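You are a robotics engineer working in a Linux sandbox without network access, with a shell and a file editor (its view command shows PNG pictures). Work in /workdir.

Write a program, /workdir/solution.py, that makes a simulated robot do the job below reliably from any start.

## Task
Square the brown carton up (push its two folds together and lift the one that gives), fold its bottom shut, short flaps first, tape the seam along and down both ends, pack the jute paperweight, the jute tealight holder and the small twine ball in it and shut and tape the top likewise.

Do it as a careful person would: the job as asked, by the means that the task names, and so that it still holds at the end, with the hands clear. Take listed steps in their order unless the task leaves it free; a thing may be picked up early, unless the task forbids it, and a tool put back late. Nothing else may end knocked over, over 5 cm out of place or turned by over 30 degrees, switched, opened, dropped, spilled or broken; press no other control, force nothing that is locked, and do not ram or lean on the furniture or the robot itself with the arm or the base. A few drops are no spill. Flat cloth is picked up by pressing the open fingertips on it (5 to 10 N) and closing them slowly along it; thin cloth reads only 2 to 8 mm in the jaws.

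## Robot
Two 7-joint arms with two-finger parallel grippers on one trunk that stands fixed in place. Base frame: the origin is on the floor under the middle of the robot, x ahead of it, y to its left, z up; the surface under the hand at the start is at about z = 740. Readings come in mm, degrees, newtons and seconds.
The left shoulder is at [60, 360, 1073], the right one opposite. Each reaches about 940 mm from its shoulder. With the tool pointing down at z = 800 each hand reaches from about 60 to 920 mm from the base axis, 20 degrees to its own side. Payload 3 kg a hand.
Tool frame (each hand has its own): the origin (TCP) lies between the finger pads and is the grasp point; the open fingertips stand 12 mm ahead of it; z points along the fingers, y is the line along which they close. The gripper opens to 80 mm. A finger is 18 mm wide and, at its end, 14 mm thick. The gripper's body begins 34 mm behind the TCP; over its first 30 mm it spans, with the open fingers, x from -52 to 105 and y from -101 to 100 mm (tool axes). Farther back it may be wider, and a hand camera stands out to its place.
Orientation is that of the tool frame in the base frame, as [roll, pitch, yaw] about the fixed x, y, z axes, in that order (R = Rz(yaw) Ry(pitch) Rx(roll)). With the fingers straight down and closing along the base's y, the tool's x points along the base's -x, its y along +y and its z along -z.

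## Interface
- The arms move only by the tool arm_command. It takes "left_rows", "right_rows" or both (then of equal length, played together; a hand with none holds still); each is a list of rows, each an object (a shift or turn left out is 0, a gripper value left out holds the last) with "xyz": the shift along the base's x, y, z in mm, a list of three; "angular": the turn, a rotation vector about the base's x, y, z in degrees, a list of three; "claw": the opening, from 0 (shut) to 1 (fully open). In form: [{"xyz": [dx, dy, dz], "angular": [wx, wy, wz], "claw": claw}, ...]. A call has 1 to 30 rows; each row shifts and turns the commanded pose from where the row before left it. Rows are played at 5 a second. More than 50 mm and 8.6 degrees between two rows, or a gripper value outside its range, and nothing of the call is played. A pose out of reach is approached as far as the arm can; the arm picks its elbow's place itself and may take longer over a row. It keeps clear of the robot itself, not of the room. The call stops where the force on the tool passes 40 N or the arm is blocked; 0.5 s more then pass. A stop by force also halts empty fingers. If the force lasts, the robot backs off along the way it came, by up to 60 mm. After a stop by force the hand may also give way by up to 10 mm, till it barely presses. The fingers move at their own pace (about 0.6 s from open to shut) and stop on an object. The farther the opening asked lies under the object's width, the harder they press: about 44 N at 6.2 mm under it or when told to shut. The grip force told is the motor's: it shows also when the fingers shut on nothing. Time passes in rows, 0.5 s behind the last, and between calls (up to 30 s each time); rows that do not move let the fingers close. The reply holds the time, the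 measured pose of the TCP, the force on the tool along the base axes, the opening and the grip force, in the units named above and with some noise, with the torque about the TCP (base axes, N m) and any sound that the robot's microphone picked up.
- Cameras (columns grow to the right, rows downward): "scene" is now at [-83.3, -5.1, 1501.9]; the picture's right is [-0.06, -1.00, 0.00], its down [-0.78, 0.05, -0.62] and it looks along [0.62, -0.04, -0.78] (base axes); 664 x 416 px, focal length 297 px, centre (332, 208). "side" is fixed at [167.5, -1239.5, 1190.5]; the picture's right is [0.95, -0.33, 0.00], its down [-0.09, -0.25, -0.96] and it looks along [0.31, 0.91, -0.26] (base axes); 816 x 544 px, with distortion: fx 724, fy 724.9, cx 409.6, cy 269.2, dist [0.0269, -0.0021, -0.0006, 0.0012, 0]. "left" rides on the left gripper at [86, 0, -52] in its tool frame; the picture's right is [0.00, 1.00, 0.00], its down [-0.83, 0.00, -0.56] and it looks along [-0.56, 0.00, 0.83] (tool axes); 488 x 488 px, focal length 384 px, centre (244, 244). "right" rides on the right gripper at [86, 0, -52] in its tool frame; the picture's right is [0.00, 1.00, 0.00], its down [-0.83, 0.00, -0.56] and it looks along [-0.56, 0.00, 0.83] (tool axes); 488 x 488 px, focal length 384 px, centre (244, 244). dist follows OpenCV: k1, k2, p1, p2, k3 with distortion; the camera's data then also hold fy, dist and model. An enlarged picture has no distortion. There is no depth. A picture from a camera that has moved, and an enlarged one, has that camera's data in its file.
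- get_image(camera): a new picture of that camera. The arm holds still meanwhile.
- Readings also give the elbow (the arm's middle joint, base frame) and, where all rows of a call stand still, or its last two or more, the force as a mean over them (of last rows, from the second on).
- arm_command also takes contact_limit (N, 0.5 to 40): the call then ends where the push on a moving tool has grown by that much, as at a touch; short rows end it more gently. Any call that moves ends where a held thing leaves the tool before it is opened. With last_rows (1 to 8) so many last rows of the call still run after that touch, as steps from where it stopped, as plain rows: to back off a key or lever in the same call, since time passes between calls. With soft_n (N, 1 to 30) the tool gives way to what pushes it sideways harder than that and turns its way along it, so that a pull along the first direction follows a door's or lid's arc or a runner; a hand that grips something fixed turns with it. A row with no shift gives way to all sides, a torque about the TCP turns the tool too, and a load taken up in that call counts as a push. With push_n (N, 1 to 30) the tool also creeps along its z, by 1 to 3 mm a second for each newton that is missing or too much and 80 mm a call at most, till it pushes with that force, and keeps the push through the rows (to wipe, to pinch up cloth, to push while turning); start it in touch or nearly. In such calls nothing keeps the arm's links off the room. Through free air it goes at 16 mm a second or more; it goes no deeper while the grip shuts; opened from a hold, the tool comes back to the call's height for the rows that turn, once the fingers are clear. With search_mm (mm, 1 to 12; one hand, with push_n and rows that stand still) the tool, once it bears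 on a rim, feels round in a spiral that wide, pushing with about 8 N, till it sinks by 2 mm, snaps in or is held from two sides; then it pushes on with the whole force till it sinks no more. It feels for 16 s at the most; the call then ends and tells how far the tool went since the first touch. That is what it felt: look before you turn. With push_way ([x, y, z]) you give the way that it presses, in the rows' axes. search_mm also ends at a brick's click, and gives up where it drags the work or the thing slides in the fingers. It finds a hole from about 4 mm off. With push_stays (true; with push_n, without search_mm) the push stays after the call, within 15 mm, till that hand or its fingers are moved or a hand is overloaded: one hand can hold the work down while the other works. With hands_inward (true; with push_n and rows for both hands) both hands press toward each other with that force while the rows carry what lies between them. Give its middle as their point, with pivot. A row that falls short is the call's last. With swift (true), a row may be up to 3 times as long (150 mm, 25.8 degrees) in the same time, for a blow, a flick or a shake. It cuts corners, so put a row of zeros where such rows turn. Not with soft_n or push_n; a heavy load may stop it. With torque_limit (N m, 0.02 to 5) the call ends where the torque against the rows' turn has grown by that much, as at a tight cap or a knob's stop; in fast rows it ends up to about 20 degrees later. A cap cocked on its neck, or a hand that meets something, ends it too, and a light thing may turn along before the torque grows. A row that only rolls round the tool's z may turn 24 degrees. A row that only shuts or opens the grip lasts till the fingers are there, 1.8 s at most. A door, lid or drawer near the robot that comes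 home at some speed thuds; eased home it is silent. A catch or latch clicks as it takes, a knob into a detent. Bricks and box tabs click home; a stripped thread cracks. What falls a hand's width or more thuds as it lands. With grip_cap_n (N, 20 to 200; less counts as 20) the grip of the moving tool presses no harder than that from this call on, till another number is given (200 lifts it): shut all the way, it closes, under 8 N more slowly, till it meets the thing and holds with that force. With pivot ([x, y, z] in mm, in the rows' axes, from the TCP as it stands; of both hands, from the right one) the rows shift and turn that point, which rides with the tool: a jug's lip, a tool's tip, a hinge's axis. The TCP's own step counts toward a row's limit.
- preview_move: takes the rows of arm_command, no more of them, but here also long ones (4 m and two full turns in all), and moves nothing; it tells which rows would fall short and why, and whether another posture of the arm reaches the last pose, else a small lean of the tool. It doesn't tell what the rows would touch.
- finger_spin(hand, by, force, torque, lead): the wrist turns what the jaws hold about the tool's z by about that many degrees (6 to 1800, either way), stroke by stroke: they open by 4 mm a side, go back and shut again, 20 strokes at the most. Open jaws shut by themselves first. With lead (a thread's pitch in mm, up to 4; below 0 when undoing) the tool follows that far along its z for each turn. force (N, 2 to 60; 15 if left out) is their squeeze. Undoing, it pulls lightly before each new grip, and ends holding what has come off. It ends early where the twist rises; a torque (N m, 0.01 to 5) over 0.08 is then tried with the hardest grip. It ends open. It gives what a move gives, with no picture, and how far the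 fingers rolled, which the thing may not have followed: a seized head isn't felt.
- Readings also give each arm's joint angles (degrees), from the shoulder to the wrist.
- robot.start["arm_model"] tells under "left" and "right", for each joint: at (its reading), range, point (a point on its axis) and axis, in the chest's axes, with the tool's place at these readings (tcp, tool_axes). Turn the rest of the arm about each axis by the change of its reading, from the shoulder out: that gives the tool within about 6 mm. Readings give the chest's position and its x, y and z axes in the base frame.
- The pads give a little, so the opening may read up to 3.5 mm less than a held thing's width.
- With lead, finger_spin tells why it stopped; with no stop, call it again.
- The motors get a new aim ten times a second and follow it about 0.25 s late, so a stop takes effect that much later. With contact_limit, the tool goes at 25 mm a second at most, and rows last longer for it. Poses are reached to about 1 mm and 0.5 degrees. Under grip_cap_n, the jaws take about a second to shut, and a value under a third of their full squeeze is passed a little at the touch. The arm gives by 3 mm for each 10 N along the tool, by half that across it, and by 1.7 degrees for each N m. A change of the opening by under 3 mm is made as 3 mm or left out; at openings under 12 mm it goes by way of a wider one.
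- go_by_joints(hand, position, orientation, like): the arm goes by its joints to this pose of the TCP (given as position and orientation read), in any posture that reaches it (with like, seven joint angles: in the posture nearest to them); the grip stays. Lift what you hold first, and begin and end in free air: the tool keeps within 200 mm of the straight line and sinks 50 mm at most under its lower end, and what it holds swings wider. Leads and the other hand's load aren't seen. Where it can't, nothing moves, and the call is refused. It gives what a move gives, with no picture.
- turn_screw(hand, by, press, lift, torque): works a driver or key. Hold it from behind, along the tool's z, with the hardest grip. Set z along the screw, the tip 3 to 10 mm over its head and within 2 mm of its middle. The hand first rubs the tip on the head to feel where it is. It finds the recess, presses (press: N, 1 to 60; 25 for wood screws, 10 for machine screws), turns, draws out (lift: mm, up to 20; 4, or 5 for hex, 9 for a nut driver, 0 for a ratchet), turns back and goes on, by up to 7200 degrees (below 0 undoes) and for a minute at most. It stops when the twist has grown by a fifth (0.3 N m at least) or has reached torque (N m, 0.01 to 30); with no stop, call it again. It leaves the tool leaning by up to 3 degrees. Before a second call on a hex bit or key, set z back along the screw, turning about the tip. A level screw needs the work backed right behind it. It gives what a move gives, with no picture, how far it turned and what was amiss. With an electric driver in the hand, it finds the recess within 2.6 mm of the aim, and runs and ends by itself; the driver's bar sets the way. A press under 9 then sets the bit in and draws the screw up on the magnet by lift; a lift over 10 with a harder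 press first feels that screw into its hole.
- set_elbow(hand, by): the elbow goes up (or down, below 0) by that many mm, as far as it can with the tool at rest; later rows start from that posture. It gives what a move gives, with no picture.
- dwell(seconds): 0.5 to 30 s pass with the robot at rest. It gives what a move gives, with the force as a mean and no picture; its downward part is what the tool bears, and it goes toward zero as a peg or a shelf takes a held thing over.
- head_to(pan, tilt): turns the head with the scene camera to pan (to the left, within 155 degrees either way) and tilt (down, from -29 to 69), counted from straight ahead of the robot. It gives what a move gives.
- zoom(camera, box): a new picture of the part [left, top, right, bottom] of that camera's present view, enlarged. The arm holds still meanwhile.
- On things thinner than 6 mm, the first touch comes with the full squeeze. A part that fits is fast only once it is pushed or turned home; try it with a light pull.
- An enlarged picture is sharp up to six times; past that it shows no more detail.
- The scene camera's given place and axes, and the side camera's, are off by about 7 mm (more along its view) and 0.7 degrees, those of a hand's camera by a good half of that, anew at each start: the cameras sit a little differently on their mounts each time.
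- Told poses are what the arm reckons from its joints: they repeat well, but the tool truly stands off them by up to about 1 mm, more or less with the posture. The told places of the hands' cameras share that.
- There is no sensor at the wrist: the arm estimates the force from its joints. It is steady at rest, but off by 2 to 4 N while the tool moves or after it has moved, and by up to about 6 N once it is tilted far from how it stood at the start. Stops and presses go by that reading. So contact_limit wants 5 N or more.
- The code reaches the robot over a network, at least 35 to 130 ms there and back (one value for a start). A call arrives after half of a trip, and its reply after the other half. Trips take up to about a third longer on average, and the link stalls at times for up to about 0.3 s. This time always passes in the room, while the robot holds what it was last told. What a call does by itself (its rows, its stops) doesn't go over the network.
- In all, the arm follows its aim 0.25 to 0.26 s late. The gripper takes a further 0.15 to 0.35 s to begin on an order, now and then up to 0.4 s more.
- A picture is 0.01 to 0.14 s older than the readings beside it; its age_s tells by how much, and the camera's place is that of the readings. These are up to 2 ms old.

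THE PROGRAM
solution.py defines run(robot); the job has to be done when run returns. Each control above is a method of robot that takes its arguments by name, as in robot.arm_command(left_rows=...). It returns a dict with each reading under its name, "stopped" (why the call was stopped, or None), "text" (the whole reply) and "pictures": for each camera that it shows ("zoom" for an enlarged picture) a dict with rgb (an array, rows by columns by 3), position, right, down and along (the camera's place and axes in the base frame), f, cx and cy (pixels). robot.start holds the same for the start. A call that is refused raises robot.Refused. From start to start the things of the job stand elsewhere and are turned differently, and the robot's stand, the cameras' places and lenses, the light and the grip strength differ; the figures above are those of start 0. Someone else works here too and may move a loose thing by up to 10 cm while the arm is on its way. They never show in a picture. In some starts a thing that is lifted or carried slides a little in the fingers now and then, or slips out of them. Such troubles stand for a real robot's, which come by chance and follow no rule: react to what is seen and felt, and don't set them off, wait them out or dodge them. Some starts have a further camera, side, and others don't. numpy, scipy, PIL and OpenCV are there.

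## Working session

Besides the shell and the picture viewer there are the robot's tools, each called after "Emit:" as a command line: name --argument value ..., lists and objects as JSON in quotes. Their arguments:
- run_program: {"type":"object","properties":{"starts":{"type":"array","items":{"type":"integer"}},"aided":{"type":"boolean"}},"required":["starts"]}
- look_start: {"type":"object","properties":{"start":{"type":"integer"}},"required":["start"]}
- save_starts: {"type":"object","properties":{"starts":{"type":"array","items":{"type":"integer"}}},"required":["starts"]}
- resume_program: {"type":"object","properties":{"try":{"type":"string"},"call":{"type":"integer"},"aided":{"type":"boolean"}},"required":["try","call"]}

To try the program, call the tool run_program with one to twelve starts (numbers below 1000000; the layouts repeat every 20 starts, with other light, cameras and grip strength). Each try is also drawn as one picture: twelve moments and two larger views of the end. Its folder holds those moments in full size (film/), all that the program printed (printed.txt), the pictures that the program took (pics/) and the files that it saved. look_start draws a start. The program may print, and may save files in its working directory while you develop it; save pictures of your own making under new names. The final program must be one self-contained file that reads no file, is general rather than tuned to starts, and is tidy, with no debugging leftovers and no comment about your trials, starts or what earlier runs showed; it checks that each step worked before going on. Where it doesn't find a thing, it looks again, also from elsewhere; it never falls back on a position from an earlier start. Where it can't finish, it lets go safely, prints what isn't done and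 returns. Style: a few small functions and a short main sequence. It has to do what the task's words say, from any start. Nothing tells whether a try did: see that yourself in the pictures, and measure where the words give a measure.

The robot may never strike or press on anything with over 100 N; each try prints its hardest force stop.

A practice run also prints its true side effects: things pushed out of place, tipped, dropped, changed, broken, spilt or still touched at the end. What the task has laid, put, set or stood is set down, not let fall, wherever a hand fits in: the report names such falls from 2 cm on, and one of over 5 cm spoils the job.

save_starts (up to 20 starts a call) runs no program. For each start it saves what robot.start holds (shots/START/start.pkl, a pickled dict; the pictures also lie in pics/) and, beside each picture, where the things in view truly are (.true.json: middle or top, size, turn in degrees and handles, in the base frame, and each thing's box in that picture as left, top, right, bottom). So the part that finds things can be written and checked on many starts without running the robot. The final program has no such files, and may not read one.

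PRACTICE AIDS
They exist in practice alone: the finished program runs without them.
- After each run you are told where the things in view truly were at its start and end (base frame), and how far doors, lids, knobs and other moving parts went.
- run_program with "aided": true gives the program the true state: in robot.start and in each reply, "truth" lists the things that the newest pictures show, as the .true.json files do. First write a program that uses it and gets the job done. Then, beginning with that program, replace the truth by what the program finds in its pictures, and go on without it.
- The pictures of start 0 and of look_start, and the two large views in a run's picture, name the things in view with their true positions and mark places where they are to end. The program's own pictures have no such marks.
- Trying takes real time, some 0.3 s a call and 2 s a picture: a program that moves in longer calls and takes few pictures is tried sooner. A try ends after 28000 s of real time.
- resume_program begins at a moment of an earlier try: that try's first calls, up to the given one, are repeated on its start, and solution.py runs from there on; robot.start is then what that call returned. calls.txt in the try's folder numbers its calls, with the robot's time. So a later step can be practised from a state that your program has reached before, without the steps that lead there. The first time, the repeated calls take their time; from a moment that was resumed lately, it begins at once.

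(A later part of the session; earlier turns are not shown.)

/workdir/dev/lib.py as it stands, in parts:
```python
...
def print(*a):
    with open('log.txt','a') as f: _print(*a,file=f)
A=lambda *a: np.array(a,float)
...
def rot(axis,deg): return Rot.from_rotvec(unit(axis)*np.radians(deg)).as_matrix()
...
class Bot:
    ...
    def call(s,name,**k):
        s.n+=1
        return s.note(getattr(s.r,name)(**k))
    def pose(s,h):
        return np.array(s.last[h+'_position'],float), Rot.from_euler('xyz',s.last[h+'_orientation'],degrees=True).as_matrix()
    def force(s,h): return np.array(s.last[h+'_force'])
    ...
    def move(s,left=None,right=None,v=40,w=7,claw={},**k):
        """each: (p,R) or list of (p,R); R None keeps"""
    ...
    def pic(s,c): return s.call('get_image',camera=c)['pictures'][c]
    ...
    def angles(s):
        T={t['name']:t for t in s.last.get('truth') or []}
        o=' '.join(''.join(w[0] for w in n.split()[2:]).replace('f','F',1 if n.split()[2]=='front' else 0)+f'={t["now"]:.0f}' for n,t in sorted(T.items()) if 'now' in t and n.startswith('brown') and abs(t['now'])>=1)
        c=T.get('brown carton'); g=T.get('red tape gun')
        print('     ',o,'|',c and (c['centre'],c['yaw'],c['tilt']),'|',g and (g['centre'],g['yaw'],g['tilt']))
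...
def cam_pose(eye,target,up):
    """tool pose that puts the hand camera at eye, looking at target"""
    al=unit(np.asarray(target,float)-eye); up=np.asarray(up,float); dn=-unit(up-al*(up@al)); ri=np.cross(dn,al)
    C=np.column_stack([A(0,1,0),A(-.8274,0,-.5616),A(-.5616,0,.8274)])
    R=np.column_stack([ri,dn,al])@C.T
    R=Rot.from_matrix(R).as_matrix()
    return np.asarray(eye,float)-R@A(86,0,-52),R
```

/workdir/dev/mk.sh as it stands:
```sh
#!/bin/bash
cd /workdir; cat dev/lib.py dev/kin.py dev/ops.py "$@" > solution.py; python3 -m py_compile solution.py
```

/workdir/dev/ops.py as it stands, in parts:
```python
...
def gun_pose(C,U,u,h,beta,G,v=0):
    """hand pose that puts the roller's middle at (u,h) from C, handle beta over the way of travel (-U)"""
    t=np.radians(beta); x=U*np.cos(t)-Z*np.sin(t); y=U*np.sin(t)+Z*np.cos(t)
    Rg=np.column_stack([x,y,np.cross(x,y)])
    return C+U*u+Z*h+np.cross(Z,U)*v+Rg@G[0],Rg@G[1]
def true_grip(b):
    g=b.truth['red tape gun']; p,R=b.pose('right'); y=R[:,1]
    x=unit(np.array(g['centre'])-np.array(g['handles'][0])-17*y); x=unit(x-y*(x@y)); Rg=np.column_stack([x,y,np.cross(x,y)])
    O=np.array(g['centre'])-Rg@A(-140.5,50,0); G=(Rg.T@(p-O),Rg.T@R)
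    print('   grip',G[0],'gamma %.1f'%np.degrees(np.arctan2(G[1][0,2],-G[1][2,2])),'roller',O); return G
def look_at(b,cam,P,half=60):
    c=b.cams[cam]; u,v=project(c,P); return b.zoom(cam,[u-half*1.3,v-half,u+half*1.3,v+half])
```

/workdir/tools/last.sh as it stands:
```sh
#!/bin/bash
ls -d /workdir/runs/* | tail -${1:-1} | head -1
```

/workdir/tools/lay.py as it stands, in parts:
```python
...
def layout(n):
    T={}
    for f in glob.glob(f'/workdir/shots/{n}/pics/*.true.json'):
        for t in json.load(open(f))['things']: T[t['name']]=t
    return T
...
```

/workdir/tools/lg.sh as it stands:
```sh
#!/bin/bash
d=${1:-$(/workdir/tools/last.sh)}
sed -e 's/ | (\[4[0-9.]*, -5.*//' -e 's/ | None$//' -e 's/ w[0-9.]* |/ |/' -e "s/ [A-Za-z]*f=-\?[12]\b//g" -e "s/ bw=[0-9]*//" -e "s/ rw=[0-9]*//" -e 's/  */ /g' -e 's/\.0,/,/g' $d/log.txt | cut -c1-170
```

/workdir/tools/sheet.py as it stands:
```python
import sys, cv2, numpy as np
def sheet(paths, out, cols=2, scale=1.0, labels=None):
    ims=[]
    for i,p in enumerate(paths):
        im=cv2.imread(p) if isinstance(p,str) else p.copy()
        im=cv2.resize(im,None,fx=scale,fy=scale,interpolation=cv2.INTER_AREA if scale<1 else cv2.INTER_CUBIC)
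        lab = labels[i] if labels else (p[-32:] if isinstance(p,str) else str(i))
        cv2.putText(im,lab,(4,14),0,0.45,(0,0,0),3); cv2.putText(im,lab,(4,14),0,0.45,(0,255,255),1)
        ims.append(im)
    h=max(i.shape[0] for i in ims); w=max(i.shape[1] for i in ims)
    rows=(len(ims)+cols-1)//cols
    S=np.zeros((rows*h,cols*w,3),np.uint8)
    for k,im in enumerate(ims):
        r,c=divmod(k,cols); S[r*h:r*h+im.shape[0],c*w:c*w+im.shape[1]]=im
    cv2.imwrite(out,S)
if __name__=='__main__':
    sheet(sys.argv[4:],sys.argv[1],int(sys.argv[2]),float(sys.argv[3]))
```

```bash
cd /workdir; tools/lg.sh; python3 tools/sheet.py view/a.png 3 0.7 $(ls $(tools/last.sh)/pics/*zoom.png | tail -6); tail -22 $(tools/last.sh)/calls.txt | tr '\n' ';'
```

```text
 grip [-288.6 33.7 1.6] gamma 87.4 roller [542.3 -75.9 940.8]
(-120, 11, 85) F [ 0.5 -2.3 7.5] dp [-0.2 -0.1 2.7] drot [-4. -0. 1.] 22.0
 bbf=90 Fbf=90 lbf=90 lw=90 rbf=90 | ([454, -183, 879.0], -91, 90) | ([542, -105, 1086.0], -89, 90)
(-135, 12, 85) F [ 0.2 -1.1 5.5] dp [0.2 0.6 0.8] drot [0. 1. 1.] 22.0
 bbf=90 Fbf=90 lbf=90 lw=90 rbf=90 | ([455, -171, 888.0], -91, 90) | ([542, -89, 1085.0], -89, 90)
(-150, 12, 85) F [-0.6 -0.5 -2.9] dp [ 0.1 0.1 -2.4] drot [-5. 2. 1.] 22.0
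 bbf=90 Fbf=90 lbf=90 lw=90 rbf=90 | ([454, -178, 876.0], -91, 90) | ([542, -76, 1082.0], -91, 90)
(-175, 12, 85) F [-0.3 -0.5 -3.4] dp [ 0.2 0.3 -2. ] drot [-5. 2. 1.] 22.0
 bbf=90 Fbf=90 lbf=90 lw=90 rbf=90 | ([454, -178, 876.0], -91, 90) | ([543, -51, 1082.0], -91, 90)
(-175, -15, 85) F [-0.2 0.7 -3. ] dp [ 0.6 -0. -1.9] drot [-5. 2. 1.] 22.0
 bbf=90 Fbf=90 lbf=90 lw=90 rbf=90 | ([454, -178, 876.0], -91, 90) | ([543, -51, 1055.0], -91, 90)
(-160, -40, 85) F [-0.1 2. 0.3] dp [ 0.9 -0. -1.6] drot [0. 2. 1.] 22.0
 bbf=90 Fbf=90 lbf=90 lw=90 rbf=90 | ([454, -191, 876.0], -90, 90) | ([543, -65, 1030.0], -91, 90)
180 336.7 s dwell;181 336.8 s get_image;182 340.2 s go_by_joints;183 340.2 s get_image;184 342.8 s arm_command;185 343.9 s dwell;186 343.9 s zoom;187 345.3 s arm_command;188 346.4 s dwell;189 346.4 s zoom;190 347.6 s arm_command;191 348.7 s dwell;192 348.7 s zoom;193 350.3 s arm_command;194 351.4 s dwell;195 351.4 s zoom;196 353.2 s arm_command;197 354.3 s dwell;198 354.3 s zoom;199 356.1 s arm_command;200 357.2 s dwell;201 357.2 s zoom;
```

View /workdir/view/a.png

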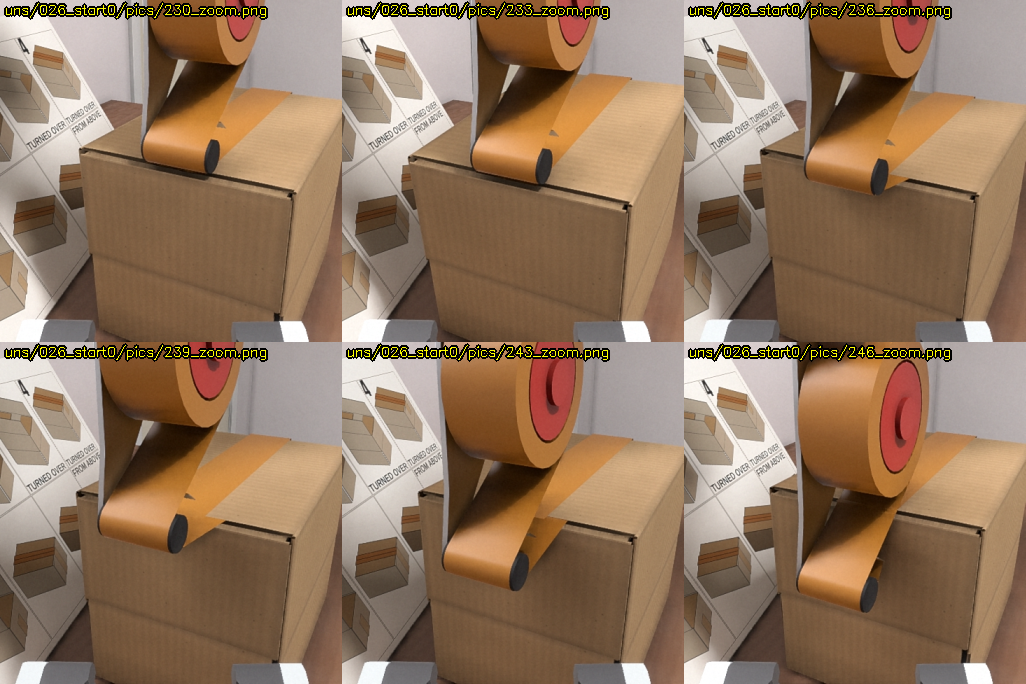

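```bash
cd /workdir
cat > dev/e20.py <<'E'
def run(robot):
    b=Bot(robot)
    U=rot(Z,-90.6)@X; V=np.cross(Z,U); C=A(541,-178,927)
    b.call('dwell',seconds=.5); b.pic('side'); G=true_grip(b)
    def to(u,h,beta,v=8,look=False,t=.5):
        P=gun_pose(C,U,u,h,beta,G)
        b.move(right=P,v=v); b.call('dwell',seconds=t)
        p,R=b.pose('right')
        print((u,h,beta),'F',b.force('right'),'dp',p-P[0],'drot',np.round(Rot.from_matrix(R@P[1].T).as_rotvec(degrees=True)*10),b.last['right_gripper_width']); b.angles()
        if look: look_at(b,'left',C+U*-150+Z*-10,70)
    b.move(left=cam_pose(C+A(-230,270,60),C-U*150-Z*0,Z)); b.pic('left')
    to(-175,-15,85,5,True); to(-175,-25,90,5,True); to(-175,-32,95,5,True); to(-185,-32,100,5,True); to(-210,-10,95,5,True); to(-250,30,90,10,True)
E
dev/mk.sh dev/e20.py
```

```text
(no output)
```

Emit:
resume_program --try "026_start0" --call 198 --aided true

```text
start 0: the program ran to its end; ended at 375 s after 22 calls; force stops 0; side effects: tape gun is still touched; picture: runs/027_start0/film.png
truly, at the start (base frame, mm): brown carton middle [547.0, -151.0, 742.0], turned -83.0 degrees; jute paperweight middle [496.0, 182.0, 765.0], turned 20.0 degrees; brown carton inside top [503.0, -156.0, 828.0], turned -83.0 degrees; jute tealight holder middle [530.0, 88.0, 769.0], turned 20.0 degrees; small twine ball middle [462.0, 276.0, 770.0], turned 20.0 degrees; brown carton back bottom flap middle [474.0, -330.0, 752.0], turned to 0.0 degrees (shut 90.0, open 0.0); brown carton back wall middle [568.0, -319.0, 752.0], turned to 178.0 degrees (shut 90.0, open 0.0); brown carton right bottom flap middle [482.0, -365.0, 745.0], turned to -0.0 degrees (shut 90.0, open 0.0); brown carton right wall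 middle [572.0, -354.0, 745.0], turned to 2.0 degrees (shut 90.0, open 0.0); project board middle [496.0, 182.0, 744.0], turned 20.0 degrees; brown carton front bottom flap middle [454.0, -162.0, 742.0], turned to 0.0 degrees (shut 90.0, open 0.0); brown carton back top flap middle [661.0, -308.0, 752.0], turned to 0.0 degrees (shut 90.0, open 0.0); brown carton left bottom flap middle [454.0, -126.0, 749.0], turned to 0.0 degrees (shut 90.0, open 0.0); brown carton left wall middle [543.0, -116.0, 749.0], turned to 2.0 degrees (shut 90.0, open 0.0); brown carton right top flap middle [661.0, -343.0, 745.0], turned to -0.0 degrees (shut 90.0, open 0.0); brown carton front top flap middle [640.0, -139.0, 742.0], turned to 0.0 degrees (shut 90.0, open 0.0)
truly, at the end (base frame, mm): brown carton middle [454.0, -178.0, 876.0], turned -91.0 degrees; jute paperweight middle [496.0, 182.0, 765.0], turned 20.0 degrees; brown carton inside top [541.0, -179.0, 921.0], turned -91.0 degrees; jute tealight holder middle [530.0, 87.0, 769.0], turned 20.0 degrees; small twine ball middle [462.0, 276.0, 770.0], turned 20.0 degrees; red tape gun middle [544.0, 21.0, 1097.0], turned 84.0 degrees; brown carton left wall middle [543.0, -58.0, 876.0], turned to 89.8 degrees (shut 90.0, open 0.0); brown carton left bottom flap middle [542.0, -101.0, 923.0], turned to 90.0 degrees (shut 90.0, open 0.0); brown carton left top flap middle [543.0, -58.0, 787.0], turned to 0.0 degrees (shut 90.0, open 0.0); project board middle [496.0, 182.0, 744.0], turned 20.0 degrees; brown carton front bottom flap middle [497.0, -179.0, 927.0], turned to 90.3 degrees (shut 90.0, open 0.0); brown carton front top flap middle [455.0, -178.0, 783.0], turned to 0.6 degrees (shut 90.0, open 0.0); brown carton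 back bottom flap middle [585.0, -180.0, 927.0], turned to 90.2 degrees (shut 90.0, open 0.0); brown carton back wall middle [628.0, -181.0, 876.0], turned to 90.2 degrees (shut 90.0, open 0.0); brown carton right bottom flap middle [540.0, -258.0, 923.0], turned to 90.0 degrees (shut 90.0, open 0.0); brown carton back top flap middle [627.0, -181.0, 783.0], turned to 1.5 degrees (shut 90.0, open 0.0)
truly, parts that move: brown carton back bottom flap turns from 90 (shut) to 0 (open) degrees: 0 at the start, 0 to 90.2 on the way, 90.2 at the end; brown carton back wall turns from 90 (shut) to 0 (open) degrees: 178 at the start, 90.2 to 178 on the way, 90.2 at the end; brown carton right bottom flap turns from 90 (shut) to 0 (open) degrees: -0 at the start, -0 to 90 on the way, 90 at the end; brown carton right wall turns from 90 (shut) to 0 (open) degrees: 2 at the start, 2 to 89.8 on the way, 89.8 at the end; brown carton front bottom flap turns from 90 (shut) to 0 (open) degrees: 0 at the start, 0 to 90.3 on the way, 90.3 at the end; brown carton back top flap turns from 90 (shut) to 0 (open) degrees: 0 at the start, 0 to 1.5 on the way, 1.5 at the end; brown carton left bottom flap turns from 90 (shut) to 0 (open) degrees: 0 at the start, 0 to 90 on the way, 90 at the end; brown carton left wall turns from 90 (shut) to 0 (open) degrees: 2 at the start, 2 to 89.8 on the way, 89.8 at the end
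```

```bash
cd /workdir; tools/lg.sh; python3 tools/sheet.py view/a.png 3 0.9 $(ls $(tools/last.sh)/pics/*zoom.png | tail -6); tail -22 $(tools/last.sh)/calls.txt | tr '\n' ';'
```

```text
 grip [-288.4 33.5 1.2] gamma 87.7 roller [543.7 -14.7 910.4]
(-175, -15, 85) F [-0.2 -1.2 -4.8] dp [ 0.1 -0.1 0.1] drot [-2. -1. 1.] 22.0
 bbf=90 Fbf=90 lbf=90 lw=90 rbf=90 | ([454, -178, 876.0], -91, 90) | ([543, -41, 1056.0], -91, 90)
(-175, -25, 90) F [-0.7 1.3 -3.6] dp [0.1 0.4 0. ] drot [-1. -3. 2.] 22.0
 bbf=90 Fbf=90 lbf=90 lw=90 rbf=90 | ([454, -178, 876.0], -91, 90) | ([543, -53, 1043.0], 59, 90)
(-175, -32, 95) F [-0.1 1.3 -3.5] dp [ 0.1 -0.3 0.4] drot [-2. -0. -0.] 22.0
 bbf=90 Fbf=90 lbf=90 lw=90 rbf=90 | ([454, -178, 876.0], -91, 90) | ([542, -66, 1031.0], 91, 90)
(-185, -32, 100) F [ 0.5 1. -1.5] dp [0.5 0.3 1.2] drot [-1. -2. -0.] 22.0
 bbf=90 Fbf=90 lbf=90 lw=90 rbf=90 | ([454, -178, 876.0], -91, 90) | ([543, -67, 1026.0], 90, 90)
(-210, -10, 95) F [-1. -0.9 -4.5] dp [ 0.2 -0.1 -0.6] drot [-0. -3. -2.] 22.0
 bbf=90 Fbf=90 lbf=90 lw=90 rbf=90 | ([454, -178, 876.0], -91, 90) | ([543, -31, 1052.0], 88, 90)
(-250, 30, 90) F [-0.8 -1.1 -4.5] dp [ 0.2 -0.7 -0.6] drot [ 1. -2. -1.] 22.0
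 bbf=90 Fbf=90 lbf=90 lw=90 rbf=90 | ([454, -178, 876.0], -91, 90) | ([544, 21, 1097.0], 84, 90)
199 355.4 s dwell;200 355.5 s get_image;201 357.3 s arm_command;202 357.3 s get_image;203 358.3 s arm_command;204 359.4 s dwell;205 359.4 s zoom;206 361.2 s arm_command;207 362.3 s dwell;208 362.3 s zoom;209 364.1 s arm_command;210 365.2 s dwell;211 365.2 s zoom;212 366.6 s arm_command;213 367.7 s dwell;214 367.7 s zoom;215 370.7 s arm_command;216 371.8 s dwell;217 371.8 s zoom;218 374.0 s arm_command;219 375.1 s dwell;220 375.1 s zoom;
```

View /workdir/view/a.png

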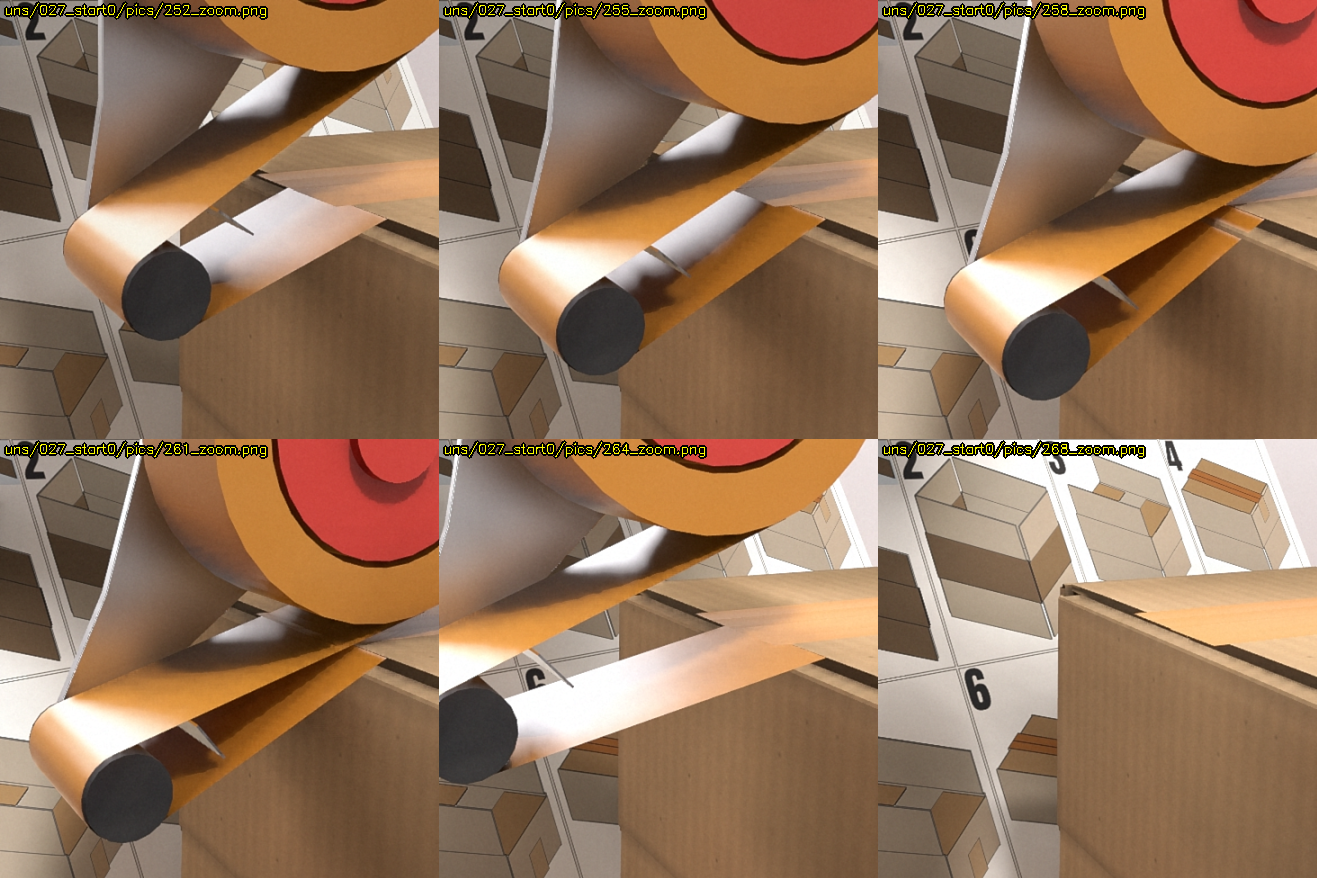

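```bash
cd /workdir
cat runs/023*/pics/189_zoom.json; cat > /tmp/t.py <<'E'
import json,numpy as np
def ray(f,u,v):
    c=json.load(open(f)); c=c.get('camera',c)
    d=np.array(c['along'])+np.array(c['right'])*(u-c['cx'])/c['f']+np.array(c['down'])*(v-c['cy'])/c['f']
    return np.array(c['position']),d
def onwall(f,u,v,y=-313.5):
    p,d=ray(f,u,v); return np.round(p+d*(y-p[1])/d[1],1)
import glob
f=glob.glob('/workdir/runs/023*/pics/189_zoom.json')[0]
for n,(u,v) in dict(bl=(314,355),br=(440,343),tl=(314,247),edgeL=(140,207),edgeR=(603,170),foldL=(143,472)).items(): print(n,onwall(f,u/.9,v/.9))
f=glob.glob('/workdir/runs/023*/pics/195_zoom.json')[0]
for n,(u,v) in dict(bl=(1052,394),br=(1179,384),tl=(1053,232),edgeL=(876,247),edgeR=(1345,210)).items(): print(n,onwall(f,(u-734)/.9,v/.9))
E
python3 /tmp/t.py
```

```text
{"position": [167.5, -1239.5, 1190.5], "right": [0.9452, -0.3265, 0.0], "down": [-0.0864, -0.25, -0.9644], "along": [0.3149, 0.9115, -0.2645], "f": 3273.2, "cx": 266.1, "cy": 217.4, "age_s": 0.077}bl [ 515.3 -313.5  860.9]
br [ 563.5 -313.5  860.2]
tl [ 515.  -313.5  900.7]
edgeL [ 451.5 -313.5  921. ]
edgeR [ 625.8 -313.5  919. ]
foldL [ 451.7 -313.5  824.8]
bl [ 515.1 -313.5  861.6]
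br [ 563.7 -313.5  860.1]
tl [ 515.1 -313.5  920.9]
edgeL [ 450.7 -313.5  921.3]
edgeR [ 627.3 -313.5  919.1]
```

```bash
cd /workdir
cat tools/lay.py; cat > solution.py <<'E'
def run(robot):
    r=robot.arm_command(left_rows=[{'claw':0}]*5,right_rows=[{'claw':0}]*5)
    print('GRIP',r['left_gripper_force'],r['right_gripper_force'])
E
cat > /tmp/t.py <<'E'
import sys; sys.path.insert(0,'/workdir/tools')
from lay import *
for n in range(20): print(n,layout(n))
E
python3 /tmp/t.py | cut -c1-400 | head -5
```

```text
import json,glob,numpy as np
def layout(n):
    T={}
    for f in glob.glob(f'/workdir/shots/{n}/pics/*.true.json'):
        for t in json.load(open(f))['things']: T[t['name']]=t
    return T
if __name__=='__main__':
    for n in range(20):
        T=layout(n); f=lambda k:(T[k]['centre'][:2],T[k]['yaw']) if k in T else None
        bw=T.get('brown carton back wall'); 
        print(n,'carton',f('brown carton'),'bw',bw and bw['centre'][:2],'gun',f('red tape gun'),'board',f('project board'),'leaf',f('carton leaflet'))
0 {'brown carton': {'name': 'brown carton', 'centre': [547.0, -151.0, 742.0], 'size': [240.0, 101.0, 4.0], 'yaw': -83.0, 'tilt': 0, 'foot_top_z': [740.0, 743.0], 'box': [0, 143, 19, 183]}, 'jute paperweight': {'name': 'jute paperweight', 'centre': [496.0, 182.0, 765.0], 'size': [100.0, 54.0, 32.0], 'yaw': 20.0, 'tilt': 0, 'foot_top_z': [749.0, 781.0], 'box': [153, 33, 256, 168]}, 'brown carton ins
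1 {'jute paperweight': {'name': 'jute paperweight', 'centre': [431.0, 269.0, 765.0], 'size': [100.0, 54.0, 32.0], 'yaw': -32.0, 'tilt': 0, 'foot_top_z': [749.0, 781.0]}, 'brown carton inside': {'name': 'brown carton inside', 'top': [375.0, -90.0, 828.0], 'size': [228.0, 158.0], 'yaw': -90.0}, 'jute tealight holder': {'name': 'jute tealight holder', 'centre': [378.0, 184.0, 769.0], 'size': [55.0, 5
2 {'jute paperweight': {'name': 'jute paperweight', 'centre': [471.0, 290.0, 765.0], 'size': [100.0, 54.0, 32.0], 'yaw': -45.0, 'tilt': 0, 'foot_top_z': [749.0, 781.0], 'box': [68, 50, 201, 192]}, 'brown carton inside': {'name': 'brown carton inside', 'top': [366.0, -34.0, 828.0], 'size': [228.0, 158.0], 'yaw': -104.0}, 'jute tealight holder': {'name': 'jute tealight holder', 'centre': [401.0, 219
3 {'brown carton': {'name': 'brown carton', 'centre': [470.0, -240.0, 742.0], 'size': [240.0, 101.0, 4.0], 'yaw': -90.0, 'tilt': 0, 'foot_top_z': [740.0, 743.0], 'box': [45, 102, 78, 202]}, 'jute paperweight': {'name': 'jute paperweight', 'centre': [505.0, 95.0, 765.0], 'size': [100.0, 54.0, 32.0], 'yaw': -153.0, 'tilt': 0, 'foot_top_z': [749.0, 781.0], 'box': [226, 139, 322, 249]}, 'brown carton 
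4 {'brown carton': {'name': 'brown carton', 'centre': [570.0, -190.0, 742.0], 'size': [240.0, 101.0, 4.0], 'yaw': -90.0, 'tilt': 0, 'foot_top_z': [740.0, 743.0]}, 'jute paperweight': {'name': 'jute paperweight', 'centre': [720.0, 152.0, 765.0], 'size': [100.0, 54.0, 32.0], 'yaw': 34.0, 'tilt': 0, 'foot_top_z': [749.0, 781.0], 'box': [130, 199, 250, 315]}, 'brown carton inside': {'name': 'brown car
```

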